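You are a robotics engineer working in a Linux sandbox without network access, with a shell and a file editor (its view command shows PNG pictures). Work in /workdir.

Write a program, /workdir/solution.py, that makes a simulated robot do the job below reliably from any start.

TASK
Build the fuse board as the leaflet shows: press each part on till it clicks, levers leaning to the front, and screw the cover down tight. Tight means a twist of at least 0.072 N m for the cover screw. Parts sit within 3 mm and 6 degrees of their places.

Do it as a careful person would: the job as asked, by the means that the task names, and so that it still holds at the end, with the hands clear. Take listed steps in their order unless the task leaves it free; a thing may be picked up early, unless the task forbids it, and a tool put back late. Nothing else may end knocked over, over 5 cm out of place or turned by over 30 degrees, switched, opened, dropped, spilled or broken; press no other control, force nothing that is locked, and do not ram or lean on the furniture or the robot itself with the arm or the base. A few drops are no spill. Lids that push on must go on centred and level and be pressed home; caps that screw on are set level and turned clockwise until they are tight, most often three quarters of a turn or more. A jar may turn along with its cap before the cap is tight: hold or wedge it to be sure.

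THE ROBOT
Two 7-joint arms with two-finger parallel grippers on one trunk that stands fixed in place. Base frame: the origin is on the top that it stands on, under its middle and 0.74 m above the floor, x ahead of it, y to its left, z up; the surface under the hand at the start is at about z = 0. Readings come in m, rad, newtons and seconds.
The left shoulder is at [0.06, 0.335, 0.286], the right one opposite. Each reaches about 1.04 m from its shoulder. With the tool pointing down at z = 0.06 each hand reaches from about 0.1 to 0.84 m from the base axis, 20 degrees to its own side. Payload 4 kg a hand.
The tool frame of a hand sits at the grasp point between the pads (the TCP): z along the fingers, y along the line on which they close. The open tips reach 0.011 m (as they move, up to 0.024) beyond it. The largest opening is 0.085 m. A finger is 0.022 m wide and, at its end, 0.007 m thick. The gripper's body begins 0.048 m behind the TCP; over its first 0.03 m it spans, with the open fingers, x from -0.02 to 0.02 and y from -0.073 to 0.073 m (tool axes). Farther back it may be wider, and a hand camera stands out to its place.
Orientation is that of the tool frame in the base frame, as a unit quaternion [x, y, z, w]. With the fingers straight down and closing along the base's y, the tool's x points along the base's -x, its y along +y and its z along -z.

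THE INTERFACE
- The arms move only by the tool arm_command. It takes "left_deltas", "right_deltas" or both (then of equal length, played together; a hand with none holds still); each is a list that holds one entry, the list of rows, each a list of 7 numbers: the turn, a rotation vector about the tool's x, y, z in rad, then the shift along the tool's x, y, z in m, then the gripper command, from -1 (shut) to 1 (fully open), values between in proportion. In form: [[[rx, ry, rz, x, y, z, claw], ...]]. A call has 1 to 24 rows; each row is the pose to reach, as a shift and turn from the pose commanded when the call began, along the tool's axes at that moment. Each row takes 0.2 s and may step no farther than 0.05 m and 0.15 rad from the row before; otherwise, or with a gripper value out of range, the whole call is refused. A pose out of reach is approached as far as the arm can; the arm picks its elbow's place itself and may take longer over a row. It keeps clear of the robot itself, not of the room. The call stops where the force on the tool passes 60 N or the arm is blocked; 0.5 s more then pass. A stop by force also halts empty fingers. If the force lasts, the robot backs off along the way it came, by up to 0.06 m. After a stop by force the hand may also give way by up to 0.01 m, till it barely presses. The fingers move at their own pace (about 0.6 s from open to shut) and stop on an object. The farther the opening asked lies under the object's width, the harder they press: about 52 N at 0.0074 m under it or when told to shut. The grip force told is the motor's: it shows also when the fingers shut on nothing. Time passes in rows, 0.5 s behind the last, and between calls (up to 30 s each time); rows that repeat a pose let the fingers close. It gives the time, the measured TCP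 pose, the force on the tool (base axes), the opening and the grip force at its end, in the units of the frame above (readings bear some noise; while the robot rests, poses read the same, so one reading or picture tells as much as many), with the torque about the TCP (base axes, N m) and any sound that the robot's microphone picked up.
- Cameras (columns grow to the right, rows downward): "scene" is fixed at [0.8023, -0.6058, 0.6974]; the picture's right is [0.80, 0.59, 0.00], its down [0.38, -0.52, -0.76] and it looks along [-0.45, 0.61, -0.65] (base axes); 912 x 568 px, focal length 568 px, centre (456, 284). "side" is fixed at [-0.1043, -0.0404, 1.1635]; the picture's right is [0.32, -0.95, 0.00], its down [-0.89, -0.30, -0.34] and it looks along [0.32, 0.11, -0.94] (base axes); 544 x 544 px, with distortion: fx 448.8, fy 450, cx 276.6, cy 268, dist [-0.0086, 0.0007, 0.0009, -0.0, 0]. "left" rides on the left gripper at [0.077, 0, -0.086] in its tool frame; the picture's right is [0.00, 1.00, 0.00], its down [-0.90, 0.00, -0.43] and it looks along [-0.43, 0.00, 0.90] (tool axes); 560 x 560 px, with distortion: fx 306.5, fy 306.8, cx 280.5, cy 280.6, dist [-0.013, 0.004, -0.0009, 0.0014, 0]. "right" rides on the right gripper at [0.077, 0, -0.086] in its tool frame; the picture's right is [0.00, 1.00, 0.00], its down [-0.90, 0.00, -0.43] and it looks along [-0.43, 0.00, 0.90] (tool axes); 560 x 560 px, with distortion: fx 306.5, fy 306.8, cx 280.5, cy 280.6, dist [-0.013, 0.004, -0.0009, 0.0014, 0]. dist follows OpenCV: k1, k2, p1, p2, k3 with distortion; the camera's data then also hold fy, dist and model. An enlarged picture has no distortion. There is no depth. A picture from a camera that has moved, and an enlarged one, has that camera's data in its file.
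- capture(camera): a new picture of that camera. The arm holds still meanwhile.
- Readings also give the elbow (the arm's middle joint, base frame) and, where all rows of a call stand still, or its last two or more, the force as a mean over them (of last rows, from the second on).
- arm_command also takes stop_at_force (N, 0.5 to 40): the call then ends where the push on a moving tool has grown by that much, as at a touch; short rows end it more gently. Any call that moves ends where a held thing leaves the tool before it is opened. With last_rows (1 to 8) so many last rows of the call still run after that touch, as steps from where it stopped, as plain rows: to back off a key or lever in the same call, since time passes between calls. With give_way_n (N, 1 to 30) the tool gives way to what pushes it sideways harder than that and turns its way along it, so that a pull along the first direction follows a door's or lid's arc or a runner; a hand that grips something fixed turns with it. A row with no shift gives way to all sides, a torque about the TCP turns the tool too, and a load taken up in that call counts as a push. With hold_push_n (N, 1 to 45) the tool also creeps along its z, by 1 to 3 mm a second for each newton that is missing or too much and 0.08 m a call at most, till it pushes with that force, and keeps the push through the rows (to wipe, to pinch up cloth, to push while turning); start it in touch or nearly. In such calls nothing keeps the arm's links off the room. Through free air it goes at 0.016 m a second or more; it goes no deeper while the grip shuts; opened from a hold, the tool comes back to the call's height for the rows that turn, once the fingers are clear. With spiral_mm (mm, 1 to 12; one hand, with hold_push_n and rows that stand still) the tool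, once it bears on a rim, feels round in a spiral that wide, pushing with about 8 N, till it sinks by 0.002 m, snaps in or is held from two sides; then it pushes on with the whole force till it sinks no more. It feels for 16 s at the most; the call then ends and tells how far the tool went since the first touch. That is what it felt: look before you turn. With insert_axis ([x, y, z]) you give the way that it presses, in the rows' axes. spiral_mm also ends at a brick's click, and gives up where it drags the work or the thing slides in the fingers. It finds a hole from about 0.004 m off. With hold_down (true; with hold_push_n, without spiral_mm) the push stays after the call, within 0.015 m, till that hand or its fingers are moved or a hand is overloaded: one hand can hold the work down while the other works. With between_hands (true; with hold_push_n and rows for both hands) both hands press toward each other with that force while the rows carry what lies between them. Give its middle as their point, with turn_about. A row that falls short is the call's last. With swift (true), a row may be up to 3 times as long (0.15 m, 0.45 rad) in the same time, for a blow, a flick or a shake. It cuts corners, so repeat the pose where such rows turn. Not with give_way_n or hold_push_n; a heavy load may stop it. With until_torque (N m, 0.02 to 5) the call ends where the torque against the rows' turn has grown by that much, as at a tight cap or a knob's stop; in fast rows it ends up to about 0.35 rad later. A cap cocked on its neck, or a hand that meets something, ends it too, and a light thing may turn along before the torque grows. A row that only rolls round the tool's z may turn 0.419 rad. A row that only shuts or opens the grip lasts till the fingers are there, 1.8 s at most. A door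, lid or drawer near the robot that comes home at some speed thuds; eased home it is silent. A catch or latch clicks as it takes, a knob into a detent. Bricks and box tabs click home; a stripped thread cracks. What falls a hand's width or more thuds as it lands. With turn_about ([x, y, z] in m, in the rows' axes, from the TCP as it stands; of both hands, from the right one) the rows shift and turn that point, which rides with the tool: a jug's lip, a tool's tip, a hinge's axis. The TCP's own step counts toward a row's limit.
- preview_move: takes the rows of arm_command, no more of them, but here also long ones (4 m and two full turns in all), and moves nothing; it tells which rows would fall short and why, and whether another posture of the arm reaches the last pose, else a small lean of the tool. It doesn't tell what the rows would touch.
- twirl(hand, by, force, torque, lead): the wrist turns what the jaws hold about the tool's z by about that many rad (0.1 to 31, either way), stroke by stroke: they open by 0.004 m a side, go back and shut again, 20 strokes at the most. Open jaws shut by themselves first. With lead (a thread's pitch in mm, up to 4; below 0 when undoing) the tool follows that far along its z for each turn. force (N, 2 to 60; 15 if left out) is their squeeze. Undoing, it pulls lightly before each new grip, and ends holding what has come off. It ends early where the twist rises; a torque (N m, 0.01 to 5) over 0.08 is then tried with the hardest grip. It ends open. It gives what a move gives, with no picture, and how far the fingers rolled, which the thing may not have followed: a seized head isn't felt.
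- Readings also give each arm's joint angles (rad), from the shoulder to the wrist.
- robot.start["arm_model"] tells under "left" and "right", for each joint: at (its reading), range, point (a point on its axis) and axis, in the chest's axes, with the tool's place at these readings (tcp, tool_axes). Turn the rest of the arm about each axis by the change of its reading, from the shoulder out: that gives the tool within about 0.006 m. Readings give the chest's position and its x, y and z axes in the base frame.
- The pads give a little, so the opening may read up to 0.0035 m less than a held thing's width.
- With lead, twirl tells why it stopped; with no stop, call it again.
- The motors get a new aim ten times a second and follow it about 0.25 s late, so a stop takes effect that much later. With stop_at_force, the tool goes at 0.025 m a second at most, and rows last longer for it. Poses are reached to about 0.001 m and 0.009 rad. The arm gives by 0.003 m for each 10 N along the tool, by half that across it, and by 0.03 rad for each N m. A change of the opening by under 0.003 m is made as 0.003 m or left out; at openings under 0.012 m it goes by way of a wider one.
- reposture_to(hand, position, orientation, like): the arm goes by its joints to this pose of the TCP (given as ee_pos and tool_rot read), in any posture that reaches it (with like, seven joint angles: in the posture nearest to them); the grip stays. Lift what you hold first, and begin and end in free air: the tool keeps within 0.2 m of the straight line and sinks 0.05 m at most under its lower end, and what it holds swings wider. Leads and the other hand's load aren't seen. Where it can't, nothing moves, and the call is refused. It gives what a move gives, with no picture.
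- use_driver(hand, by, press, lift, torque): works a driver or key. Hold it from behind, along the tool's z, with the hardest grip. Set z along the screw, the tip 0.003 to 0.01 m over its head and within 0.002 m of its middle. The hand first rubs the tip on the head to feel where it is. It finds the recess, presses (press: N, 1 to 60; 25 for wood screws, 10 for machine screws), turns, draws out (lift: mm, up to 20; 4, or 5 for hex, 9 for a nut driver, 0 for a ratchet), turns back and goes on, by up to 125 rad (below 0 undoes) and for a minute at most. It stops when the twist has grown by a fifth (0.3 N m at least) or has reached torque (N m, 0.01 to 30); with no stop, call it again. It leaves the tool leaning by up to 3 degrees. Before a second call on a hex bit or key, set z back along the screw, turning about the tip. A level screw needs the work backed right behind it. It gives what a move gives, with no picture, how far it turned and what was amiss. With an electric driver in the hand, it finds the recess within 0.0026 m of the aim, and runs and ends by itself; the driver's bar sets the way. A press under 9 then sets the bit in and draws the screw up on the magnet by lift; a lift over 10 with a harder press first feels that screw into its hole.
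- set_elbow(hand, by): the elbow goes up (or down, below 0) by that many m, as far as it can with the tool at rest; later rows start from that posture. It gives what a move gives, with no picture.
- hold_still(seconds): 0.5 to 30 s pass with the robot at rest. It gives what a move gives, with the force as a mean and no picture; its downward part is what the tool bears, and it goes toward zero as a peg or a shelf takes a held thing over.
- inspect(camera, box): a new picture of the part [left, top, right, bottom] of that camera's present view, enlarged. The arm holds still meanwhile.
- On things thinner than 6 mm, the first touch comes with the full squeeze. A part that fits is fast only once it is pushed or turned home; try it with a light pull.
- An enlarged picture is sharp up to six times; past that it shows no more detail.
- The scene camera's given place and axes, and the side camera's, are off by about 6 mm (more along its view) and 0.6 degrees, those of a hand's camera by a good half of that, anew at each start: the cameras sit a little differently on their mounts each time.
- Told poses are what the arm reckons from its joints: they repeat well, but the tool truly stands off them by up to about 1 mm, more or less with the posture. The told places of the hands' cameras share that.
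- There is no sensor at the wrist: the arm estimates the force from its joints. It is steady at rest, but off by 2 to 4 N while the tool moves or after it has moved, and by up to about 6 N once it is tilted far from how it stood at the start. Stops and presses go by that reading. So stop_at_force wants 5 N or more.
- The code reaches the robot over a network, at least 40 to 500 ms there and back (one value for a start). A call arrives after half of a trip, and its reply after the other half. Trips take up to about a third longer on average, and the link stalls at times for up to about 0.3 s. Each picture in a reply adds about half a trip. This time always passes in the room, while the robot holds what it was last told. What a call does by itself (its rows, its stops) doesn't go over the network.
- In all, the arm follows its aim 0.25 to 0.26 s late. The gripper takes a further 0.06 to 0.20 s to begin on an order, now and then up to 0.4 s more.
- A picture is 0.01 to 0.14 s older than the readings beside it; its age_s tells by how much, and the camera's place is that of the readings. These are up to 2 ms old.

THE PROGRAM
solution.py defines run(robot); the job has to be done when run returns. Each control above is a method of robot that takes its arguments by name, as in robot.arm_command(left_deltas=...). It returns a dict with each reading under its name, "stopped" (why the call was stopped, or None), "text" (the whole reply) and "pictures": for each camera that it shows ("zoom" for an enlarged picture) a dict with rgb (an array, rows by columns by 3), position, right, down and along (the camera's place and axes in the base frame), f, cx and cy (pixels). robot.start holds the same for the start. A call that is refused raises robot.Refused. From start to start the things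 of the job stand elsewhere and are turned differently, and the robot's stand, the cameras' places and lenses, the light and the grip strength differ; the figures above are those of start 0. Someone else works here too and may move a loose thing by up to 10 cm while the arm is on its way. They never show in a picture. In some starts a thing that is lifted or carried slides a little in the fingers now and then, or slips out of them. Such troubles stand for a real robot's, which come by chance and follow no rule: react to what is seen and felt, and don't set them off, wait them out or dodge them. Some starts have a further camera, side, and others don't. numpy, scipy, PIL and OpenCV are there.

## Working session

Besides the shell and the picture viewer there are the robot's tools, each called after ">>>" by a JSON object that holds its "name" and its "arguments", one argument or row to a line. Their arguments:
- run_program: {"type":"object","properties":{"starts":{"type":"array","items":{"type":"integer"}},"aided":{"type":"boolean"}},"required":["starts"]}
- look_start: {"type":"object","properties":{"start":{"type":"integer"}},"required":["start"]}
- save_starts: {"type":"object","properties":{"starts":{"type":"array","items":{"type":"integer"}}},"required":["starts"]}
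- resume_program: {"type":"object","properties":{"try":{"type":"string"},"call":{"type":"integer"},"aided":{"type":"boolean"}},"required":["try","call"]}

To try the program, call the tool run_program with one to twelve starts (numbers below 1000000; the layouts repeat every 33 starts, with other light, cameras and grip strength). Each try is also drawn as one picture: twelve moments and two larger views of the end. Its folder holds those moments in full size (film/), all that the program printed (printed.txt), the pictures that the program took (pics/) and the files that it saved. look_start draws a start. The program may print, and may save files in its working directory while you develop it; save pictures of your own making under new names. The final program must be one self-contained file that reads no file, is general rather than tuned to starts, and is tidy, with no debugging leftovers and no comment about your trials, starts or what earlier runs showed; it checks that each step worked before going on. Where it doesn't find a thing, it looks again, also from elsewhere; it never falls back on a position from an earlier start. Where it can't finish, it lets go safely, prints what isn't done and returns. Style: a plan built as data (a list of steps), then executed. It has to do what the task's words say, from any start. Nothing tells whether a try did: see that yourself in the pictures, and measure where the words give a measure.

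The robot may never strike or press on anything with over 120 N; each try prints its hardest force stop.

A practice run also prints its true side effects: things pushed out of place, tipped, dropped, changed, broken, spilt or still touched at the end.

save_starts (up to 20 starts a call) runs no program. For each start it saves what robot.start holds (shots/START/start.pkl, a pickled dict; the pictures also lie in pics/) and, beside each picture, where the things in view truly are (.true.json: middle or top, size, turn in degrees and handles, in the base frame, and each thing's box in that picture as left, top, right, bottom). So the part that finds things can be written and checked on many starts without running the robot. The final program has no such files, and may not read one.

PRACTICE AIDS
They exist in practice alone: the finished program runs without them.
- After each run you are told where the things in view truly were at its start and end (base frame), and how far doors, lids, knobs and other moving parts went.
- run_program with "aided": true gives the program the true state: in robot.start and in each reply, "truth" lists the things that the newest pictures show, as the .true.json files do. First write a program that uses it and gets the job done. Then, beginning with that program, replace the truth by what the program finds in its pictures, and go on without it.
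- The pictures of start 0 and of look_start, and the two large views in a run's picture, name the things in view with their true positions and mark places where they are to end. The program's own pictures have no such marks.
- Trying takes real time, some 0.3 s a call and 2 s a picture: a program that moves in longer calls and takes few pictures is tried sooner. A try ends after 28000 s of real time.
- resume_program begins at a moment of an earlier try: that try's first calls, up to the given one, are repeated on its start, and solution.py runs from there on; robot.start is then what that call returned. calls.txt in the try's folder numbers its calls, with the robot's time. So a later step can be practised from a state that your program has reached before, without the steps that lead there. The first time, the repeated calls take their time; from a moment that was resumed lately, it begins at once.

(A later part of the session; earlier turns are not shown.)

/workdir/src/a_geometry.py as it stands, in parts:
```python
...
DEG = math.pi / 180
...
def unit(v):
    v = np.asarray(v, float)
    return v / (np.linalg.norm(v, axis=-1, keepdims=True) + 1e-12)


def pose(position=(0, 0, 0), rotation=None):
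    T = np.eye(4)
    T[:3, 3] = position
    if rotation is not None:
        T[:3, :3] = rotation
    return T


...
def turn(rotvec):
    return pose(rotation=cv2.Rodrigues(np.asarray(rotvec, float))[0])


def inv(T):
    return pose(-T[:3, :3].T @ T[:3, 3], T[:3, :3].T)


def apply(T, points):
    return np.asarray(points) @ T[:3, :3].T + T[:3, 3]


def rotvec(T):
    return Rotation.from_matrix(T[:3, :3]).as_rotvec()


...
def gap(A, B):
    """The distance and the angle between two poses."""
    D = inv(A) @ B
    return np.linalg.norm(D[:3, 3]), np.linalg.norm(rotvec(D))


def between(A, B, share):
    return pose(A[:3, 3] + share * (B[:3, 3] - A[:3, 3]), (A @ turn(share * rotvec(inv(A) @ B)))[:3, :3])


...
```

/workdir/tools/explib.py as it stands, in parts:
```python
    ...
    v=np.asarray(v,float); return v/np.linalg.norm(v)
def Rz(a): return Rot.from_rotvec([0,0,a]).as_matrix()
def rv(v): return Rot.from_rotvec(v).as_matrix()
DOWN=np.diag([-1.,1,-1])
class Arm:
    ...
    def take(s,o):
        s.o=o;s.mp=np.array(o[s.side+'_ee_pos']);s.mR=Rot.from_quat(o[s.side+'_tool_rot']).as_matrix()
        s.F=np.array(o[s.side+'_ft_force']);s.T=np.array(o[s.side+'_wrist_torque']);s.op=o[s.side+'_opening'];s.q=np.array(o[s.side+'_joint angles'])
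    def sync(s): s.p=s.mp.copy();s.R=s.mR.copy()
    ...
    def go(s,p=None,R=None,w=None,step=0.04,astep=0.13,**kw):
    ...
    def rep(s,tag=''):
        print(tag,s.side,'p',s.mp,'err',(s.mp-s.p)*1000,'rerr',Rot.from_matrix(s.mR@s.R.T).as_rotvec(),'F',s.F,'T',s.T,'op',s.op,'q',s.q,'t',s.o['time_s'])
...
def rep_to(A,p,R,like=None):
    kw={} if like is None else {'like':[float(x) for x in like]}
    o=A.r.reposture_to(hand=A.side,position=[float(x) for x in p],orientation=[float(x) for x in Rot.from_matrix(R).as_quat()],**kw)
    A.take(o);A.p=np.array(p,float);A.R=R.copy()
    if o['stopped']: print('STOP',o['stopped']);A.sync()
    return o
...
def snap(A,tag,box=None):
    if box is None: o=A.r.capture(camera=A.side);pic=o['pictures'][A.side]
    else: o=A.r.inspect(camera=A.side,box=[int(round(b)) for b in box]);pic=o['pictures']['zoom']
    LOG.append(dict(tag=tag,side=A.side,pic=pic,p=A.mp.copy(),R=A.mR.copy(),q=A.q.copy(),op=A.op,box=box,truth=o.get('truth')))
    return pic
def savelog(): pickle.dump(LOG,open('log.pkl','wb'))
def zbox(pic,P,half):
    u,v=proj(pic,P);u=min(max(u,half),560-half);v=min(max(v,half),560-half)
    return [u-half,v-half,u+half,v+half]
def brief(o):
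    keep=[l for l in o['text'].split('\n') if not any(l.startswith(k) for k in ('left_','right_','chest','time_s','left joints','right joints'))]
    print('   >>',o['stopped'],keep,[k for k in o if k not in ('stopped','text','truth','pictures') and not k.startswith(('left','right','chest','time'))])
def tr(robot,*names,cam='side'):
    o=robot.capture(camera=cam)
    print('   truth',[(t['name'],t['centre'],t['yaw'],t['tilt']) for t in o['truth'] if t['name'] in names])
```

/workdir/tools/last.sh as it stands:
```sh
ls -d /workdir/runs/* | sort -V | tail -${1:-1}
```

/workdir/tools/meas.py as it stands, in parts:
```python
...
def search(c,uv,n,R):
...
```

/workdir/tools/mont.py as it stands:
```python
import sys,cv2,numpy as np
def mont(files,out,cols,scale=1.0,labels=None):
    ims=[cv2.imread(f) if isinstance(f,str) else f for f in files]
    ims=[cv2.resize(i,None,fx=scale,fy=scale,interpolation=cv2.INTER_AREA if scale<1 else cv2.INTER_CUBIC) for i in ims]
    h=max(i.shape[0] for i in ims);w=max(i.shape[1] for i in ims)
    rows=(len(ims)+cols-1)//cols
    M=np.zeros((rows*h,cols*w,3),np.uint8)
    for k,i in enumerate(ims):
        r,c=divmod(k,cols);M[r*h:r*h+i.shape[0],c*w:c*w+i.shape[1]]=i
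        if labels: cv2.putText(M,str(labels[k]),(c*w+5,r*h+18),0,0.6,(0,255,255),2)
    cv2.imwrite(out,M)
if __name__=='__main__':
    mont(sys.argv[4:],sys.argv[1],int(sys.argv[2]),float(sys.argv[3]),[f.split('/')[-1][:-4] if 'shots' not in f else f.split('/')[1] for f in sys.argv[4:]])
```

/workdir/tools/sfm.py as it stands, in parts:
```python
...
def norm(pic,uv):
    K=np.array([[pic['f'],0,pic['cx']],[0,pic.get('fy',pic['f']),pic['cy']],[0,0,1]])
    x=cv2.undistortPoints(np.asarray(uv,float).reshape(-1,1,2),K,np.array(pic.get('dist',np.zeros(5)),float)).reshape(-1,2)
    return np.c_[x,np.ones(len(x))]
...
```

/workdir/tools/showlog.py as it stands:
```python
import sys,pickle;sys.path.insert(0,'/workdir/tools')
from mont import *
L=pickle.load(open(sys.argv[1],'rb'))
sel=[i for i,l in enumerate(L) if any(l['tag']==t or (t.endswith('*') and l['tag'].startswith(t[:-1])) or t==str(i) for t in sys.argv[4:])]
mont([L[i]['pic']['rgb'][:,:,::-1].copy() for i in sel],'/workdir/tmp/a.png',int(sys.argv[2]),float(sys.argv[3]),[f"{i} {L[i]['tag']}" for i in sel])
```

```bash
cd /workdir; cat > tmp/k1.py <<'E'
import sys;sys.path[:0]=['/workdir/src']
from a_geometry import *
import pickle,re
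np.set_printoptions(precision=3,suppress=True,linewidth=170)
o=pickle.load(open('shots/0/start.pkl','rb'))
def mk(side):
    m=o['arm_model'][side];at=np.array(m['at']);P=np.array(m['point'])+o['chest position'];A=unit(m['axis']);U,_,V=np.linalg.svd(np.array(m['tool_axes']).T)
    T0=pose(np.array(m['tcp'])+o['chest position'],U@V)
    def fk(q):
        T=np.eye(4);J=[];pts=[]
        for i in range(7):
            pts.append(apply(T,P[i]));J.append(T[:3,:3]@A[i])
            T=T@pose(P[i])@turn(A[i]*(q[i]-at[i]))@pose(-P[i])
        T=T@T0;J=np.array(J);pts=np.array(pts)
        return T,np.r_[np.cross(J,T[:3,3]-pts).T,J.T],pts
    return fk
fk=mk('left')
Q=[np.array(o['left_joint angles'])];tags=['start'];PP=[np.array(o['left_ee_pos'])]
for l in open('runs/007_start0/printed.txt'):
    m=re.search(r'^(\w+) left p \[([^\]]*)\].* q \[([^\]]*)\]',l)
    if m: Q.append(np.array(m[3].split(),float));tags.append(m[1]);PP.append(np.array(m[2].split(),float))
for i in range(1,len(Q)):
    if abs(Q[i]-Q[i-1]).max()<0.05: continue
    A,B=fk(Q[i-1])[0],fk(Q[i])[0];q=Q[i-1].copy()
    for s in np.linspace(0,1,60)[1:]:
        G=between(A,B,s)
        for _ in range(2):
            T,J,_=fk(q);e=np.r_[G[:3,3]-T[:3,3],rotvec(G@inv(T))];q+=J.T@np.linalg.solve(J@J.T+1e-6*np.eye(6),e)
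    print(tags[i],'fk err',(B[:3,3]-PP[i])*1000,Q[i-1],'->',Q[i],'pinv',q-Q[i], 'elb',fk(Q[i])[2][3]-fk(q)[2][3])
E
python tmp/k1.py
```

```text
pre fk err [-0.133 -0.148  0.168] [-0.059  0.295 -0.674  1.442  0.187  1.468  2.534] -> [-0.885  1.274 -2.192  1.843  1.066  2.049  3.058] pinv [ 0.111 -1.046  1.479  0.004 -0.898 -0.922  1.18 ] elb [ 0.182  0.251 -0.283]
at fk err [-0.542 -0.327 -0.328] [-0.885  1.274 -2.192  1.843  1.066  2.049  3.058] -> [-0.942  1.471 -1.904  2.086  1.316  1.81   3.049] pinv [ 0.039  0.085 -0.088  0.001  0.025  0.119 -0.037] elb [-0.014  0.007  0.036]
lift fk err [-0.346 -0.478 -0.13 ] [-0.942  1.473 -1.904  2.086  1.318  1.81   3.047] -> [-0.901  1.311 -2.14   1.901  1.103  1.993  3.06 ] pinv [-0.036 -0.052  0.057 -0.001 -0.02  -0.073  0.046] elb [ 0.016 -0.003 -0.021]
mid fk err [ 0.156  0.164 -0.291] [-0.901  1.311 -2.14   1.901  1.103  1.993  3.06 ] -> [-0.857  1.349 -2.185  1.904  1.115  2.049  3.063] pinv [-0.027 -0.034  0.04  -0.001 -0.012 -0.05   0.031] elb [ 0.011 -0.004 -0.014]
over fk err [ 0.683 -0.03   0.046] [-0.852  1.346 -2.185  1.911  1.119  2.047  3.065] -> [-0.871  1.421 -2.105  1.998  1.196  1.983  3.058] pinv [ 0.012  0.017 -0.019  0.     0.005  0.025 -0.012] elb [-0.004  0.002  0.007]
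pre fk err [ 0.445  0.446 -0.456] [-0.881  1.449 -2.061  2.03   1.234  1.948  3.061] -> [-0.414  1.114 -1.536  1.422  1.121  1.609  1.707] pinv [ 0.011  0.112 -0.165  0.     0.13   0.138 -0.061] elb [-0.019 -0.005  0.043]
at fk err [0.228 0.385 0.446] [-0.414  1.114 -1.536  1.422  1.121  1.609  1.707] -> [-0.424  1.279 -1.426  1.562  1.285  1.433  1.621] pinv [ 0.    -0.004  0.005  0.    -0.004 -0.005  0.001] elb [ 0.     0.    -0.001]
lift fk err [-0.223  0.327 -0.116] [-0.424  1.279 -1.426  1.562  1.285  1.433  1.621] -> [-0.419  1.117 -1.548  1.429  1.127  1.611  1.705] pinv [-0.    -0.002  0.003 -0.    -0.002 -0.002  0.001] elb [ 0.     0.    -0.001]
over fk err [-0.451  0.659 -0.505] [-0.419  1.117 -1.548  1.429  1.127  1.611  1.705] -> [-0.653  1.1   -1.616  1.92   1.122  1.456  1.468] pinv [-0.    -0.002  0.003 -0.    -0.002 -0.003  0.002] elb [ 0.     0.    -0.001]
pre fk err [ 0.093 -0.12  -0.113] [-0.649  1.121 -1.588  1.939  1.152  1.428  1.454] -> [-1.918  0.452 -1.691  2.416  0.597  0.88  -0.199] pinv [ 0.034  0.075 -0.039  0.     0.066  0.056 -0.11 ] elb [ 0.003 -0.029  0.014]
at fk err [ 0.544 -0.066 -0.001] [-1.918  0.452 -1.691  2.416  0.597  0.88  -0.199] -> [-1.552  0.796 -1.51   2.532  1.093  0.932 -0.796] pinv [ 0.076 -0.291  0.327  0.002 -0.191 -0.324  0.327] elb [-0.015  0.098 -0.072]
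lift fk err [ 0.126 -0.541 -0.001] [-1.552  0.794 -1.51   2.532  1.093  0.932 -0.796] -> [-1.876  0.716 -2.016  2.29   0.665  1.285 -0.482] pinv [ 0.011  0.013 -0.005  0.     0.007  0.011 -0.017] elb [-0.002 -0.005  0.003]
over fk err [-0.474 -0.737  0.354] [-1.876  0.716 -2.016  2.29   0.665  1.285 -0.482] -> [ 0.079  0.527 -1.012  1.941  0.531  0.97  -1.344] pinv [ 0. -0.  0.  0. -0. -0.  0.] elb [ 0.  0. -0.]
```

```bash
cd /workdir
cat > src/b_chain.py <<'E'


# ---------------------------------------------------------------- kinematics of one arm

SWIVELS = np.array([0, 20, -20, 40, -40, 60, -60, 80, -80]) * DEG
LIMIT_MARGIN = 0.06


def spin(axis, angles):
    """Rotation matrices about one axis, for an array of angles."""
    K = np.cross(np.eye(3), axis)
    angles = np.asarray(angles)[..., None, None]
    return np.eye(3) + np.sin(angles) * K + (1 - np.cos(angles)) * K @ K


def wrap(angles):
    return (angles + math.pi) % (2 * math.pi) - math.pi


def ball_joint(R):
    """The angles about z, y and z that make up R."""
    return np.stack([np.arctan2(R[..., 1, 2], R[..., 0, 2]), np.arccos(np.clip(R[..., 2, 2], -1, 1)),
                     np.arctan2(R[..., 2, 1], -R[..., 2, 0])], -1)


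class Chain:
    """The joints of an arm, re-based on the upright posture in which all of them read zero."""

    def __init__(self, model, chest):
        self.limits = np.array(model["range"])
        self.points, self.axes = apply(chest, model["point"]), unit(model["axis"]) @ chest[:3, :3].T
        self.tip = chest @ pose(model["tcp"], Rotation.from_matrix(np.array(model["tool_axes"]).T).as_matrix())
        upright = self.links(-np.array(model["at"]))
        self.points = np.array([apply(T, p) for T, p in zip(upright, self.points)])
        self.axes = np.array([T[:3, :3] @ a for T, a in zip(upright, self.axes)])
        self.tip = upright[6] @ self.tip
        self.signs = np.sign(self.axes[np.arange(7), [2, 1, 2, 1, 2, 1, 2]])
        self.shoulder = np.array([*self.points[0, :2], self.points[1, 2]])
        self.upper, self.fore, self.hand = np.diff([*self.points[[1, 3, 5], 2], self.tip[2, 3]])

    def links(self, q):
        """How each link is displaced from the upright posture."""
        T = np.tile(np.eye(4), (*q.shape, 1, 1))
        for i, (point, axis) in enumerate(zip(self.points, self.axes)):
            R = spin(axis, q[..., i])
            T[..., i, :3, :3], T[..., i, :3, 3] = R, point - R @ point
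            if i:
                T[..., i, :, :] = T[..., i - 1, :, :] @ T[..., i, :, :]
        return T

    def tool(self, q):
        return self.links(q)[..., 6, :, :] @ self.tip

    def step(self, q, goal):
        """The least joint motion that takes the tool to a nearby goal."""
        links = self.links(q)
        T = links[..., 6, :, :] @ self.tip
        axes = np.einsum("...ijk,ik->...ij", links[..., :3, :3], self.axes)
        points = np.einsum("...ijk,ik->...ij", links[..., :3, :3], self.points) + links[..., :3, 3]
        J = np.concatenate([np.cross(axes, T[..., None, :3, 3] - points), axes], -1)
        error = np.concatenate([goal[..., :3, 3] - T[..., :3, 3],
                                np.cross(T[..., :3, :3], goal[..., :3, :3], axis=-2).sum(-1) / 2], -1)
        return q + (J @ np.linalg.solve(np.swapaxes(J, -1, -2) @ J + 1e-5 * np.eye(6), error[..., None]))[..., 0]

    def room(self, q):
        """How far the joint nearest to its end is from it."""
        return np.minimum(q - self.limits[:, 0], self.limits[:, 1] - q).min(-1)

    def follow(self, q, poses):
        """The postures that the arm takes along a dense list of poses, or None where it can't follow."""
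        postures = []
        for T in poses:
            ahead = self.step(self.step(q, T), T)
            if np.abs(ahead - q).max() > 0.45 or self.room(ahead) < min(LIMIT_MARGIN, self.room(q) - 1e-3):
                return None
            postures.append(q := ahead)
        postures = np.array(postures)
        return postures if np.abs(self.tool(postures) - poses).max() < 2e-3 else None

    def postures(self, goals):
        """For each goal, postures with the elbow swung to several sides, and how awkward each one is."""
        R = goals[:, None, :3, :3] @ self.tip[:3, :3].T
        reach = goals[:, None, :3, 3] - self.hand * goals[:, None, :3, 2] - self.shoulder
        length = np.linalg.norm(reach, axis=-1, keepdims=True)
        ahead = reach / length
        side = unit(np.cross(Z, ahead))
        out = np.cos(SWIVELS)[:, None] * np.cross(ahead, side) + np.sin(SWIVELS)[:, None] * side
        rise = np.clip((self.upper ** 2 + length ** 2 - self.fore ** 2) / (2 * self.upper * length), -1, 1)
        upper = rise * ahead + np.sqrt(1 - rise ** 2) * out
        hinge = np.cross(out, ahead)
        frame = np.stack([np.cross(hinge, upper), hinge, upper], -1)
        bend = np.arccos(np.clip((length ** 2 - self.upper ** 2 - self.fore ** 2) / (2 * self.upper * self.fore), -1, 1))
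        wrist = np.swapaxes(frame @ spin(Y, bend[..., 0]), -1, -2) @ R
        q = np.concatenate([ball_joint(frame), np.broadcast_to(bend, (*frame.shape[:2], 1)), ball_joint(wrist)], -1)
        for joint in (1, 5):
            flipped = q.copy()
            flipped[..., joint] *= -1
            flipped[..., [joint - 1, joint + 1]] += math.pi
            q = np.concatenate([q, flipped], 1)
        q = wrap(q * self.signs)
        cost = np.tile(0.5 * SWIVELS ** 2, 4) + self.strain(q)
        return q, np.where((self.room(q) > 2 * LIMIT_MARGIN) & (bend[..., 0] > 0.3), cost, np.inf)

    def strain(self, q):
        """A cost for joints near their ends and for a twisted upper arm or forearm."""
        room = np.minimum(q - self.limits[:, 0], self.limits[:, 1] - q)
        return 4 * (np.clip(0.5 - room, 0, None) ** 2).sum(-1) + 0.12 * (q[..., [2, 4]] ** 2).sum(-1)

    def settle(self, q, goal):
        for _ in range(4):
            q = self.step(q, goal)
        return q
E
cat > tmp/k2.py <<'E'
import pickle,time
exec(open('/workdir/src/a_geometry.py').read()+open('/workdir/src/b_chain.py').read())
np.set_printoptions(precision=3,suppress=True,linewidth=170)
for s in (0,6,16):
  o=pickle.load(open(f'shots/{s}/start.pkl','rb'))
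  for side in ('left','right'):
    c=Chain(o['arm_model'][side],pose(o['chest position'],np.array(o['chest axes']).T))
    q=np.array(o[side+'_joint angles'])
    print(side,c.signs,c.shoulder,c.upper,c.fore,c.hand,c.tool(q)[:3,3]-o[side+'_ee_pos'])
    if s==0: print(c.points,c.axes,c.tip)
    G=np.array([c.tool(q)@turn(Z*1.5)]*300);t=time.time();Q,C=c.postures(G);print(time.time()-t)
    i=np.argsort(C[0])[:3]
    for k in i: print(C[0,k].round(2),Q[0,k],gap(c.tool(Q[0,k]),G[0]),gap(c.tool(c.settle(Q[0,k],G[0])),G[0]),abs(c.settle(Q[0,k],G[0])-Q[0,k]).max())
E
python tmp/k2.py
```

```text
left [-1.  1.  1.  1.  1.  1.  1.] [0.06  0.33  0.286] 0.4207675228942824 0.31431315444901087 0.3095008055501094 [-0. -0. -0.]
[[0.06  0.33  0.157]
 [0.06  0.335 0.286]
 [0.06  0.342 0.496]
 [0.06  0.335 0.706]
 [0.06  0.329 0.915]
 [0.06  0.329 1.021]
 [0.06  0.329 1.188]] [[ 0.  0. -1.]
 [-0.  1.  0.]
 [-0.  0.  1.]
 [-0.  1. -0.]
 [-0.  0.  1.]
 [-0.  1. -0.]
 [-0.  0.  1.]] [[-1.     0.    -0.     0.06 ]
 [-0.    -1.     0.     0.329]
 [-0.     0.     1.     1.33 ]
 [ 0.     0.     0.     1.   ]]
0.005571842193603516
0.0 [ 0.434  0.229  0.     1.459  0.003  1.452 -2.071] (np.float64(0.0012005557953587932), np.float64(0.0008620433134001572)) (np.float64(6.206335383118183e-17), np.float64(1.1650104284856403e-14)) 0.0038800544966681727
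0.17 [ 1.091  0.322  0.924  1.459 -0.253  1.485 -1.808] (np.float64(0.011168998730291433), np.float64(0.000825442007431865)) (np.float64(1.2303110909407036e-14), np.float64(9.444003987828372e-15)) 0.03017529646096012
0.17 [-0.224  0.322 -0.924  1.459  0.26   1.487 -2.334] (np.float64(0.011013159794515207), np.float64(0.0008896235718562521)) (np.float64(1.2422751967408397e-14), np.float64(1.727603936464487e-14)) 0.02850028216171141
right [ 1.  1. -1.  1. -1.  1. -1.] [ 0.06  -0.33   0.286] 0.4207668207532607 0.31435320798589395 0.30950031346649176 [0. 0. 0.]
[[ 0.06  -0.33   0.157]
 [ 0.06  -0.335  0.286]
 [ 0.06  -0.342  0.496]
 [ 0.06  -0.335  0.706]
 [ 0.06  -0.329  0.915]
 [ 0.06  -0.329  1.021]
 [ 0.06  -0.329  1.188]] [[ 0.  0.  1.]
 [-0.  1. -0.]
 [-0. -0. -1.]
 [-0.  1. -0.]
 [ 0. -0. -1.]
 [-0.  1. -0.]
 [ 0. -0. -1.]] [[-1.     0.    -0.     0.06 ]
 [-0.    -1.     0.    -0.329]
 [-0.     0.     1.     1.33 ]
 [ 0.     0.     0.     1.   ]]
0.004180431365966797
0.0 [ 0.324  0.125  0.     1.522 -0.     1.492  1.318] (np.float64(0.0014854967596836088), np.float64(0.000934699332218382)) (np.float64(1.0007415106216802e-16), np.float64(7.20135586042391e-15)) 0.0034150762066360585
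0.24 [-0.6    0.253 -1.196  1.522  0.236  1.524  1.047] (np.float64(0.013927446940854245), np.float64(0.0009138830790303599)) (np.float64(2.1707635511540747e-13), np.float64(7.562081407569348e-14)) 0.041319369602491385
0.24 [ 1.249  0.253  1.196  1.522 -0.236  1.525  1.59 ] (np.float64(0.014223220443501558), np.float64(0.0009704345820842882)) (np.float64(6.462168942833407e-13), np.float64(2.1279977136241745e-13)) 0.046936051119626454
left [-1.  1.  1.  1.  1.  1.  1.] [0.06  0.33  0.286] 0.4208130359948739 0.31440226961609397 0.3095000765537024 [0. 0. 0.]
0.00394892692565918
0.04 [ 0.643  0.456  0.     1.043 -0.     1.643 -2.287] (np.float64(0.001239233129957512), np.float64(0.0005737307460218912)) (np.float64(5.659827776623413e-16), np.float64(1.292365548784873e-14)) 0.003102731237585754
0.18 [ 0.335  0.499 -0.591  1.043  0.271  1.67  -2.484] (np.float64(0.007313131849832717), np.float64(0.0005712365234085393)) (np.float64(1.164580046499478e-14), np.float64(1.648285723566098e-14)) 0.016791802612005635
0.18 [ 0.951  0.499  0.591  1.043 -0.272  1.67  -2.09 ] (np.float64(0.007274273231657635), np.float64(0.0005705714557682748)) (np.float64(1.0067935475922472e-14), np.float64(1.0091389540641178e-14)) 0.016836222443198212
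right [ 1.  1. -1.  1. -1.  1. -1.] [ 0.06  -0.33   0.286] 0.420745024822853 0.314362514079375 0.3095008198994398 [0.    0.001 0.   ]
0.003314495086669922
0.0 [-0.026  0.156  0.     1.736 -0.001  1.246  1.668] (np.float64(0.0013652777736367196), np.float64(0.0009340694576797419)) (np.float64(2.482534153247273e-16), np.float64(5.797723650446942e-15)) 0.0033936764635635885
0.22 [-0.908  0.289 -1.133  1.736  0.272  1.287  1.356] (np.float64(0.013382423627498289), np.float64(0.0009401771564910228)) (np.float64(8.644014947929544e-14), np.float64(2.365977934680568e-14)) 0.03762384914718803
0.22 [ 0.856  0.289  1.133  1.736 -0.274  1.287  1.979] (np.float64(0.013477480660396073), np.float64(0.0009274128687442882)) (np.float64(2.0129287991796092e-13), np.float64(5.4629894008175745e-14)) 0.041732881963657986
left [-1.  1.  1.  1.  1.  1.  1.] [0.06  0.33  0.286] 0.42083333613637747 0.3143334885822957 0.30950035239196283 [-0.     0.001  0.   ]
0.0037446022033691406
0.0 [ 0.417  0.226  0.     1.54   0.001  1.374 -2.059] (np.float64(0.0012790537922766072), np.float64(0.000395440446679704)) (np.float64(3.3306690738754696e-16), np.float64(2.428930023363519e-16)) 0.00363618772606511
0.18 [ 1.101  0.325  0.944  1.54  -0.264  1.411 -1.782] (np.float64(0.011285225139744514), np.float64(0.0003881540818516092)) (np.float64(9.280328961038297e-15), np.float64(3.306283855658832e-15)) 0.030667511256681546
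0.18 [-0.267  0.325 -0.944  1.54   0.266  1.411 -2.336] (np.float64(0.011318137832135339), np.float64(0.00037638400200548254)) (np.float64(1.0879796206637916e-14), np.float64(4.082763529782204e-15)) 0.02942947855318595
right [ 1.  1. -1.  1. -1.  1. -1.] [ 0.06  -0.33   0.286] 0.420770004474427 0.31429053925959716 0.3095000647850834 [-0.001 -0.001 -0.   ]
0.003336191177368164
0.0 [0.404 0.216 0.    1.563 0.001 1.365 1.237] (np.float64(0.0014607444592053902), np.float64(0.00015340686114498922)) (np.float64(3.973993651728112e-16), np.float64(1.4603858474392233e-16)) 0.0037884293383134704
0.18 [ 1.113  0.319  0.968  1.563 -0.264  1.401  1.518] (np.float64(0.011720351090545256), np.float64(0.00017228985042783113)) (np.float64(1.0091737980110118e-14), np.float64(3.606764800355777e-15)) 0.032477174245136464
0.18 [-0.304  0.319 -0.968  1.563  0.265  1.402  0.957] (np.float64(0.011596389731071492), np.float64(0.0001695225269808702)) (np.float64(1.0659767215602069e-14), np.float64(3.6643693332363864e-15)) 0.030025314257855262
```

```bash
cd /workdir; cat > tools/explib2.py <<'E'
import time
def chain(A):
    if not hasattr(A,'c'):
        o=pickle.load(open('/workdir/shots/0/start.pkl','rb')) if 'arm_model' not in A.r.start else A.r.start
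        A.c=Chain(o['arm_model'][A.side],pose(o['chest position'],np.array(o['chest axes']).T))
    return A.c
def jgo(A,p,R):
    c=chain(A);G=pose(p,R);Q,C=c.postures(G[None]);C=C[0]+0.02*((Q[0]-A.q)**2).sum(1);k=np.argmin(C);assert np.isfinite(C[k]),'unreachable'
    q=c.settle(Q[0,k],G);t=time.time();t0=A.o['time_s']
    o=rep_to(A,p,R,q);print('jgo',q,'dq',A.q-q,'sim %.1f real %.1f'%(o['time_s']-t0,time.time()-t));return o
E
cat > tmp/e2.py <<'E'
def run(robot):
    A=Arm(robot,'left');rad=math.radians;T0=time.time()
    RB=Rz(rad(-90.4));B=np.array([0.31505,0.18545,0])
    box=lambda x,y,z:B+RB@np.array([x,y,z])*0.001
    c=np.array([0.3840,0.5058,0]);RC=Rz(rad(87.6));p=c+RC@[0,-0.010,0.058]
    R=Rz(rad(-92.4))@DOWN
    jgo(A,p+[0,0,0.17],R);A.go(w=0.075);A.rep('pre')
    A.go(p);A.rep('at');snap(A,'covat')
    brief(A.go(w=0));A.rep('grip')
    A.go(p+[0,0,0.12]);A.rep('lift');snap(A,'covheld')
    A.go(p+[-0.02,-0.1,0.13],Rz(rad(-180))@DOWN);A.rep('mid')
    R2=Rz(rad(-90.4-180))@DOWN
    A.go(box(0,-10,58+41+60),R2);A.rep('over');snap(A,'covover');A.go(A.p)
    A.go(box(0,-10,58+41+12));A.rep('over');snap(A,'covover2')
    for k in range(7):
        o=A.go(A.p-[0,0,0.003]);A.rep('down');brief(o)
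        if o['stopped'] or A.F[2]>15:break
    snap(A,'covin');A.go(w=0.075);A.go(A.p+[0,0,0.12]);tr(robot,'fuse board cover',cam='left')
    S=np.array([0.2255,0.4198,0]);RS=Rz(rad(-90.3))
    for k,sx in ((1,-123),(-1,123)):
        s=S+RS@[k*0.022,0,0]
        R=rv([0,0,0])@Rz(rad(-150))@DOWN
        R=rv(np.array([0,1,0])*rad(12))@R
        jgo(A,s+[0,0,0.16],R);A.go(w=0.03);A.rep('pre');A.go(s+[0,0,0.062]);pic=snap(A,'scrpre');snap(A,'scrprez',zbox(pic,s+[0,0,0.025],50))
        R=Rz(rad(-150))@DOWN
        A.go(s+[0,0,0.062],R);A.rep('upright');brief(A.o)
        A.go(s+[0,0,0.024+0.020]);A.rep('at');brief(A.o)
        brief(A.go(w=0));A.rep('grip')
        A.go(A.p+[0,0,0.12]);A.rep('lift');pic=snap(A,'scrheld');snap(A,'scrheldz',zbox(pic,A.p-[0,0,0.025],50))
        jgo(A,box(sx,0,77+82),Rz(rad(180))@DOWN)
        A.go(box(sx,0,77+42));A.go(A.p);A.rep('over');snap(A,'scroverz',zbox(snap(A,'scrover'),A.p-[0,0,0.035],50))
        for j in range(8):
            o=A.go(A.p-[0,0,0.002]);A.rep('down');brief(o)
            if o['stopped'] or A.F[2]>5:break
        snap(A,'scrinz',zbox(snap(A,'scrin'),A.p-[0,0,0.035],50))
        for j in range(4):
            t=time.time();o=robot.twirl(hand='left',by=31,force=20,torque=0.1,lead=0.8);A.take(o);A.sync();brief(o);A.rep('twirl');print('real',time.time()-t)
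            snap(A,'scrtw',zbox(snap(A,'scrtw0'),A.p-[0,0,0.025],50))
            if o['stopped']: break
        A.g=0.03/0.085*2-1
        A.go(A.p+[0,0,0.10]);tr(robot,'cover screw',cam='left')
    savelog();print('real',time.time()-T0)
E
cat > tools/exp.sh <<'E'
#!/bin/sh
cd /workdir; cat src/a_geometry.py src/b_chain.py tools/explib.py tools/explib2.py $1 > solution.py
E
chmod +x tools/exp.sh; sed -i '/^def unit(v):/,+1d' tools/explib.py; sed -i 's/^def Rz(a)/def Rz(a)/' tools/explib.py; head -5 tools/explib.py; tools/exp.sh tmp/e2.py
```

```text
import numpy as np, math, pickle, json
from scipy.spatial.transform import Rotation as Rot
np.set_printoptions(precision=4, suppress=True, linewidth=160)
def Rz(a): return Rot.from_rotvec([0,0,a]).as_matrix()
def rv(v): return Rot.from_rotvec(v).as_matrix()
```

>>> {"name": "run_program", "arguments": {
  "starts": [0],
  "aided": true
}}

```text
start 0: the program ran to its end; ended at 132 s after 85 calls; force stops 0; side effects: none; picture: runs/008_start0/film.png
truly, at the start (base frame, m): fuse board cover middle [0.384, 0.505, 0.025], turned 88.0 degrees; blank module middle [0.442, -0.008, 0.036], turned -65.0 degrees; green breaker middle [0.142, -0.018, 0.041], turned -115.0 degrees; yellow breaker middle [0.206, -0.271, 0.041], turned -95.0 degrees; grey breaker middle [0.24, -0.212, 0.041], turned -66.0 degrees; blue breaker middle [0.255, -0.07, 0.041], turned -110.0 degrees; purple breaker middle [0.279, -0.138, 0.041], turned -84.0 degrees; earth leakage trip middle [0.479, -0.109, 0.018], turned -103.0 degrees; surge module middle [0.431, -0.243, 0.037], turned -104.0 degrees; main isolator middle [0.451, -0.336, 0.018], turned -152.0 degrees; busbar middle [0.157, 0.599, 0.01], turned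 -113.0 degrees; green terminal bar middle [0.267, -0.368, 0.008], turned -2.0 degrees; blue terminal bar middle [0.016, -0.146, 0.008], turned -44.0 degrees; cover screw middle [0.225, 0.442, 0.016], turned -90.0 degrees; cover screw middle [0.225, 0.398, 0.016], turned -90.0 degrees; green screwdriver middle [0.478, 0.198, 0.015], turned -91.0 degrees
truly, at the end (base frame, m): fuse board cover middle [0.317, 0.187, 0.065], turned -90.0 degrees; blank module middle [0.442, -0.008, 0.036], turned -65.0 degrees; green breaker middle [0.142, -0.018, 0.041], turned -115.0 degrees; yellow breaker middle [0.206, -0.271, 0.041], turned -95.0 degrees; grey breaker middle [0.24, -0.212, 0.041], turned -66.0 degrees; blue breaker middle [0.255, -0.07, 0.041], turned -110.0 degrees; purple breaker middle [0.279, -0.138, 0.041], turned -84.0 degrees; earth leakage trip middle [0.479, -0.109, 0.018], turned -103.0 degrees; surge module middle [0.431, -0.243, 0.037], turned -104.0 degrees; main isolator middle [0.451, -0.336, 0.018], turned -152.0 degrees; busbar middle [0.157, 0.599, 0.01], turned -113.0 degrees; green terminal bar middle [0.267, -0.368, 0.008], turned -2.0 degrees; blue terminal bar middle [0.016, -0.146, 0.008], turned -44.0 degrees; cover screw middle [0.311, 0.059, 0.079], turned 59.0 degrees; green screwdriver middle [0.478, 0.198, 0.015], turned -91.0 degrees; leaflet middle [0.635, 0.287, 0.133], turned -97.0 degrees
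.583] t 88.8
lift left p [0.2349 0.4418 0.1638] err [ 9.2848  0.0003 -0.2   ] rerr [-0.0017  0.0989  0.0008] F [ 0.9 -0.2  0. ] T [0.09 0.19 0.14] op 0.0097 q [-1.552  0.922 -1.861  2.327  0.834  1.389 -1.295] t 90.3
jgo [ 0.8076  0.337   0.0004  1.9842 -0.0002  0.8205 -0.8067] dq [-0.0026  0.003  -0.0054 -0.0032  0.0052  0.0035 -0.0083] sim 8.3 real 13.2
over left p [0.3146 0.0626 0.1187] err [ 0.4087  0.147  -0.3   ] rerr [0.004 0.002 0.004] F [-0.3  0.9  2.4] T [-0.15  0.01  0.04] op 0.0088 q [ 0.805  0.415 -0.005  2.035  0.005  0.695 -0.817] t 100.5
down left p [0.3144 0.0626 0.1167] err [ 0.2087  0.147  -0.3   ] rerr [0.004 0.002 0.004] F [0.4 0.2 1.3] T [-0.03  0.09  0.05] op 0.0088 q [ 0.805  0.421 -0.005  2.037  0.005  0.688 -0.817] t 102.2
   >> None [] []
down left p [0.3141 0.0625 0.1149] err [-0.0913  0.047  -0.1   ] rerr [0.004 0.002 0.004] F [-0.6 -0.5  1.2] T [-0.01  0.04  0.17] op 0.0088 q [ 0.805  0.424 -0.005  2.04   0.005  0.681 -0.817] t 103.2
   >> None [] []
down left p [0.3144 0.0626 0.1125] err [ 0.2087  0.147  -0.5   ] rerr [0.004 0.002 0.004] F [-0.4  1.   1.6] T [-0.09  0.    0.17] op 0.0088 q [ 0.805  0.429 -0.005  2.042  0.007  0.674 -0.817] t 104.2
   >> None [] []
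down left p [0.3143 0.0627 0.1107] err [ 0.1087  0.247  -0.3   ] rerr [0.004 0.002 0.004] F [0.3 1.  1.2] T [-0.04  0.03  0.15] op 0.0088 q [ 0.805  0.433 -0.005  2.044  0.007  0.668 -0.817] t 105.2
   >> None [] []
down left p [0.3142 0.0627 0.1093] err [0.0087 0.247  0.3   ] rerr [0.004 0.002 0.004] F [-0.9  0.6  2.7] T [-0.18 -0.06  0.18] op 0.0088 q [ 0.805  0.436 -0.005  2.047  0.007  0.663 -0.817] t 106.1
   >> None [] []
down left p [0.3145 0.0624 0.1084] err [ 0.3087 -0.053   1.4   ] rerr [0.004 0.002 0.004] F [-0.3 -0.2  4.3] T [ 0.06 -0.09  0.15] op 0.0088 q [ 0.803  0.438 -0.005  2.047  0.005  0.66  -0.817] t 107.1
   >> None [] []
down left p [0.3148 0.0623 0.1081] err [ 0.6087 -0.153   3.1   ] rerr [0.004 0.002 0.002] F [-0.6  0.8  8.7] T [0.03 0.   0.1 ] op 0.0088 q [ 0.803  0.44  -0.005  2.047  0.005  0.658 -0.815] t 108.0
   >> None [] []
   >> the grip shut on nothing ['fingers rolled: 3.665', 'strokes: 2', 'stopped: the grip shut on nothing'] ['fingers rolled', 'strokes']
twirl left p [0.3086 0.0625 0.1083] err [0. 0. 0.] rerr [0. 0. 0.] F [-0.4 -1.   0.6] T [ 0.14 -0.15  0.17] op 0.0 q [ 0.255  0.565 -0.78   2.046  0.572  0.756  1.34 ] t 129.0
real 40.5240261554718
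   truth [('cover screw', [0.311, 0.059, 0.079], 59.0, 81)]
real 186.4911813735962
```

```bash
cd /workdir; cat $(tools/last.sh)/printed.txt | cut -c1-220 | head -70
```

```text
bash: tools/last.sh: Permission denied
cat: /printed.txt: No such file or directory
```

```bash
cd /workdir; chmod +x tools/last.sh; cat $(tools/last.sh)/printed.txt | cut -c1-220 | head -64; python tools/showlog.py runs/008_start0/log.pkl 6 0.6 'cov*' 'scr*'
```

```text
jgo [-0.4861  0.2508  0.0008  1.8389 -0.0003  1.0521 -1.0416] dq [ 0.0101 -0.0008  0.0132  0.0041 -0.0047 -0.0031  0.0086] sim 11.2 real 7.3
pre left p [0.3935 0.5055 0.2277] err [-0.4912  0.1188 -0.3   ] rerr [-0.0001 -0.0028 -0.0034] F [ 1.3 -0.7  0.7] T [0.06 0.16 0.24] op 0.0752 q [-0.476  0.248  0.014  1.843 -0.005  1.049 -1.031] t 12.3
at left p [0.394  0.5053 0.0575] err [ 0.0088 -0.0812 -0.5   ] rerr [-0.0043 -0.0013 -0.0034] F [ 0.3 -1.4  0.5] T [0.21 0.08 0.18] op 0.0752 q [-0.471  0.562  0.024  2.072 -0.033  0.508 -1.004] t 14.1
   >> None [] []
grip left p [0.3944 0.5053 0.0579] err [ 0.4088 -0.0812 -0.1   ] rerr [-0.0001 -0.0028 -0.002 ] F [-0.7 -1.5 12.1] T [-0.37  0.21 -0.16] op 0.0557 q [-0.468  0.56   0.028  2.073 -0.033  0.506 -1.007] t 16.4
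lift left p [0.3936 0.5048 0.1778] err [-0.3912 -0.5812 -0.2   ] rerr [-0.0001 -0.0028 -0.0005] F [-0.7 -1.5 -5.9] T [ 0.19 -0.12  0.13] op 0.0557 q [-0.476  0.319  0.014  1.932 -0.007  0.888 -1.035] t 17.7
mid left p [0.3739 0.4055 0.1881] err [-0.0912  0.1188  0.1   ] rerr [ 0.    -0.004  0.004] F [-0.9  0.7 -4.1] T [-0.02  0.04  0.14] op 0.0557 q [-0.513  0.209 -0.319  2.065  0.084  0.876  0.145] t 21.3
over left p [0.305  0.1855 0.1592] err [-0.0502 -0.0198  0.2   ] rerr [0.0014 0.0014 0.0013] F [ 0.4  1.  -4. ] T [-0.22  0.2  -0.01] op 0.0557 q [-0.157  0.265 -0.813  2.206  0.274  0.771  0.738] t 24.6
over left p [0.3053 0.1843 0.1111] err [ 0.2498 -1.2198  0.1   ] rerr [-0.0028 -0.0028  0.0013] F [ 0.3 -2.1 -3.4] T [-0.12  0.04  0.27] op 0.0557 q [-0.026  0.38  -0.696  2.288  0.435  0.597  0.576] t 27.2
down left p [0.3045 0.1848 0.108 ] err [-0.5502 -0.7198  0.    ] rerr [-0.0042 -0.0014  0.0042] F [ 1.  -2.  -2.2] T [-0.04  0.09  0.34] op 0.0557 q [-0.019  0.387 -0.689  2.292  0.442  0.586  0.567] t 28.6
   >> None [] []
down left p [0.3049 0.1847 0.1054] err [-0.1502 -0.8198  0.4   ] rerr [-0.0085  0.      0.0042] F [-0.3 -3.3 -2.7] T [-0.28  0.14  0.37] op 0.0557 q [-0.017  0.394 -0.684  2.295  0.449  0.576  0.564] t 29.6
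   >> None [] []
down left p [0.3048 0.1846 0.1021] err [-0.2502 -0.9198  0.1   ] rerr [-0.0057  0.      0.0042] F [ 0.1 -2.  -1.7] T [-0.32  0.15  0.39] op 0.0557 q [-0.005  0.401 -0.672  2.3    0.463  0.564  0.55 ] t 30.6
   >> None [] []
down left p [0.3057 0.1843 0.0994] err [ 0.6498 -1.2198  0.4   ] rerr [-0.0014  0.0042  0.0042] F [-0.3 -4.5 -0.7] T [0.05 0.25 0.36] op 0.0557 q [ 0.009  0.412 -0.661  2.295  0.471  0.565  0.538] t 31.5
   >> None [] []
down left p [0.3055 0.1838 0.0978] err [ 0.4498 -1.7198  1.8   ] rerr [ 0.0057 -0.      0.0042] F [ 0.4 -4.1  3.2] T [0.29 0.56 0.37] op 0.0557 q [ 0.028  0.417 -0.651  2.297  0.483  0.564  0.52 ] t 32.5
   >> None [] []
down left p [0.3057 0.1838 0.0974] err [ 0.6498 -1.7198  4.4   ] rerr [-0.     -0.0028  0.0013] F [-2.6 -5.4  8. ] T [ 0.27 -0.69  0.48] op 0.0557 q [ 0.023  0.415 -0.651  2.3    0.483  0.555  0.525] t 33.4
   >> None [] []
down left p [0.3058 0.1838 0.0973] err [ 0.7498 -1.7198  7.3   ] rerr [-0.0043 -0.0042 -0.0001] F [-1.  -1.2 21.6] T [-0.16  0.82  0.24] op 0.0557 q [ 0.019  0.415 -0.653  2.302  0.485  0.55   0.527] t 34.4
   >> None [] []
   truth [('fuse board cover', [0.316, 0.187, 0.065], -90.0, 0)]
jgo [-0.2902  0.0928  0.0023  2.3564  0.0767  0.8947 -0.2848] dq [-0.0048  0.0032 -0.0023 -0.0004 -0.0017 -0.0007  0.0038] sim 4.7 real 3.5
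pre left p [0.2257 0.3978 0.1602] err [ 0.3152 -0.0003  0.2   ] rerr [-0.0029  0.0014 -0.0026] F [-0.1 -0.1  1.2] T [ 0.08 -0.05  0.08] op 0.0304 q [-0.293  0.094  0.     2.354  0.075  0.897 -0.281] t 44.4
upright left p [0.226  0.3981 0.0624] err [0.6152 0.2997 0.4   ] rerr [-0.0015  0.1446 -0.0025] F [-1.3  0.5  0.2] T [-0.17 -0.17  0.13] op 0.0304 q [-1.037  0.614 -0.991  2.529  0.96   0.648 -1.311] t 49.4
   >> None ['left hand out of reach, approached as far as the arm can: row 2 (row 2: joint 4 at its end (1 is at the shoulder); short by 0.001 m and 0.14 rad)'] []
at left p [0.2261 0.3979 0.0541] err [ 0.7152  0.0997 10.1   ] rerr [-0.0025  0.1486 -0.0001] F [-0.8 -0.3  0.8] T [ 0.02 -0.18  0.15] op 0.0304 q [-1.176  1.1   -1.501  2.531  1.185  1.194 -1.752] t 51.2
   >> None ['left hand out of reach, approached as far as the arm can: row 1 (row 1: joint 4 at its end (1 is at the shoulder); short by 0.01 m and 0.0 rad)'] []
   >> None [] []
grip left p [0.2261 0.3979 0.0542] err [ 0.7152  0.0997 10.2   ] rerr [-0.0025  0.1486 -0.0001] F [-0.8 -0.3  0.8] T [-0.01 -0.15  0.15] op 0.0 q [-1.176  1.098 -1.501  2.531  1.185  1.194 -1.752] t 52.6
lift left p [0.2433 0.3982 0.1724] err [17.9152  0.3997  8.4   ] rerr [-0.0015  0.1447 -0.0001] F [-1.  -0.7 -0.5] T [ 0.07 -0.07  0.08] op 0.0 q [-1.351  0.915 -1.871  2.304  0.77   1.417 -1.473] t 54.0
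jgo [ 0.0804  0.1153  0.0017  2.3011 -0.0003  0.7254 -0.0781] dq [-0.0384  0.0017 -0.0397 -0.0021  0.0033  0.0046 -0.0059] sim 6.4 real 6.6
over left p [0.316  0.3082 0.1194] err [ 0.0913 -0.247   0.4   ] rerr [-0.002  0.002  0.   ] F [-0.3 -0.2  0.8] T [0.04 0.08 0.1 ] op 0.0 q [ 0.047  0.222 -0.037  2.365  0.01   0.557 -0.091] t 62.4
down left p [0.3157 0.3081 0.1173] err [-0.2087 -0.347   0.3   ] rerr [-0.002  0.004  0.   ] F [0.1 0.1 0.7] T [0.01 0.   0.17] op 0.0 q [ 0.047  0.229 -0.037  2.368  0.01   0.548 -0.093] t 64.1
   >> None [] []
down left p [0.3161 0.3081 0.1152] err [ 0.1913 -0.347   0.2   ] rerr [-0.002  0.004  0.   ] F [0.2 0.4 1.6] T [-0.01  0.03  0.16] op 0.0 q [ 0.047  0.234 -0.035  2.372  0.012  0.538 -0.093] t 65.1
   >> None [] []
down left p [0.3158 0.3082 0.1133] err [-0.1087 -0.247   0.3   ] rerr [-0.002  0.004  0.   ] F [-0.7  0.5  1.4] T [-0.14 -0.08  0.2 ] op 0.0 q [ 0.047  0.241 -0.035  2.375  0.012  0.529 -0.093] t 66.1
   >> None [] []
down left p [0.3155 0.3081 0.1112] err [-0.4087 -0.347   0.2   ] rerr [-0.002  0.004  0.   ] F [-0.2  0.3  1.7] T [0.02 0.03 0.05] op 0.0 q [ 0.047  0.246 -0.035  2.379  0.012  0.52  -0.093] t 67.0
   >> None [] []
down left p [0.3155 0.308  0.1091] err [-0.4087 -0.447   0.1   ] rerr [-0.002  0.004  0.   ] F [0.1 1.1 2.2] T [-0.16  0.05  0.18] op 0.0 q [ 0.049  0.253 -0.035  2.381  0.012  0.511 -0.093] t 68.0
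   >> None [] []
down left p [0.316  0.3081 0.1071] err [ 0.0913 -0.347   0.1   ] rerr [-0.002  0.004  0.   ] F [-0.4  0.4  1.7] T [0.04 0.01 0.11] op 0.0 q [ 0.049  0.258 -0.035  2.384  0.012  0.501 -0.094] t 69.0
   >> None [] []
down left p [0.3157 0.308  0.1053] err [-0.2087 -0.447   0.3   ] rerr [-0.002  0.004  0.   ] F [-0.2  0.2  2. ] T [-0.05  0.06  0.17] op 0.0 q [ 0.049  0.265 -0.035  2.388  0.014  0.492 -0.094] t 70.0
   >> None [] []
down left p [0.3157 0.3081 0.1031] err [-0.2087 -0.347   0.1   ] rerr [-0.002  0.004  0.   ] F [ 0.1 -0.5  1.5] T [0.13 0.04 0.11] op 0.0 q [ 0.049  0.271 -0.033  2.391  0.014  0.483 -0.094] t 70.9
   >> None [] []
   >> the jaws are shut, and hold nothing ['fingers rolled: 0.0', 'strokes: 0', 'stopped: the jaws are shut, and hold nothing'] ['fingers rolled', 'strokes']
twirl left p [0.3157 0.308  0.1032] err [0. 0. 0.] rerr [0. 0. 0.] F [ 0.  -0.5  1.5] T [0.13 0.06 0.09] op 0.0 q [ 0.049  0.271 -0.033  2.391  0.014  0.483 -0.094] t 74.0
real 2.5083022117614746
   truth [('cover screw', [0.225, 0.442, 0.016], -90.0, 0), ('cover screw', [0.225, 0.398, 0.016], -90.0, 0)]
jgo [-0.4556  0.127   0.0019  2.3144  0.118   0.8922 -0.1486] dq [ 0.0766 -0.003   0.0841  0.0056 -0.008  -0.0042  0.0106] sim 2.6 real 2.3
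pre left p [0.2254 0.4421 0.1597] err [-0.2152  0.3003 -0.3   ] rerr [0.0022 0.0006 0.0032] F [-0.4  0.1  1.3] T [-0.01 -0.12  0.19] op 0.0299 q [-0.38   0.126  0.086  2.32   0.108  0.888 -0.136] t 79.8
upright left p [0.2255 0.4421 0.062 ] err [-0.1152  0.3003  0.    ] rerr [0.0013 0.0956 0.0008] F [ 0.1 -0.4  0.4] T [0.07 0.18 0.13] op 0.0299 q [-0.742  0.398 -0.272  2.532  0.459  0.342 -0.482] t 83.4
   >> None ['left hand out of reach, approached as far as the arm can: row 2 (row 2: joint 4 at its end (1 is at the shoulder); short by 0.0 m and 0.105 rad)'] []
at left p [0.2247 0.4421 0.0442] err [-0.9152  0.3003  0.2   ] rerr [-0.0061  0.0999  0.0033] F [-0.8  0.3 -0.3] T [ 0.01 -0.05  0.2 ] op 0.0299 q [-1.375  1.127 -1.477  2.527  1.279  1.203 -1.58 ] t 87.4
   >> None [] []
   >> None [] []
grip left p [0.2246 0.442  0.0442] err [-1.0152  0.2003  0.2   ] rerr [-0.0036  0.0984  0.0008] F [-0.5 -0.1  0.2] T [ 0.03 -0.03  0.23] op 0.0097 q [-1.372  1.126 -1.475  2.529  1.281  1.201 -1.583] t 88.8
lift left p [0.2349 0.4418 0.1638] err [ 9.2848  0.0003 -0.2   ] rerr [-0.0017  0.0989  0.0008] F [ 0.9 -0.2  0. ] T [0.09 0.19 0.14] op 0.0097 q [-1.552  0.922 -1.861  2.327  0.834  1.389 -1.295] t 90.3
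```

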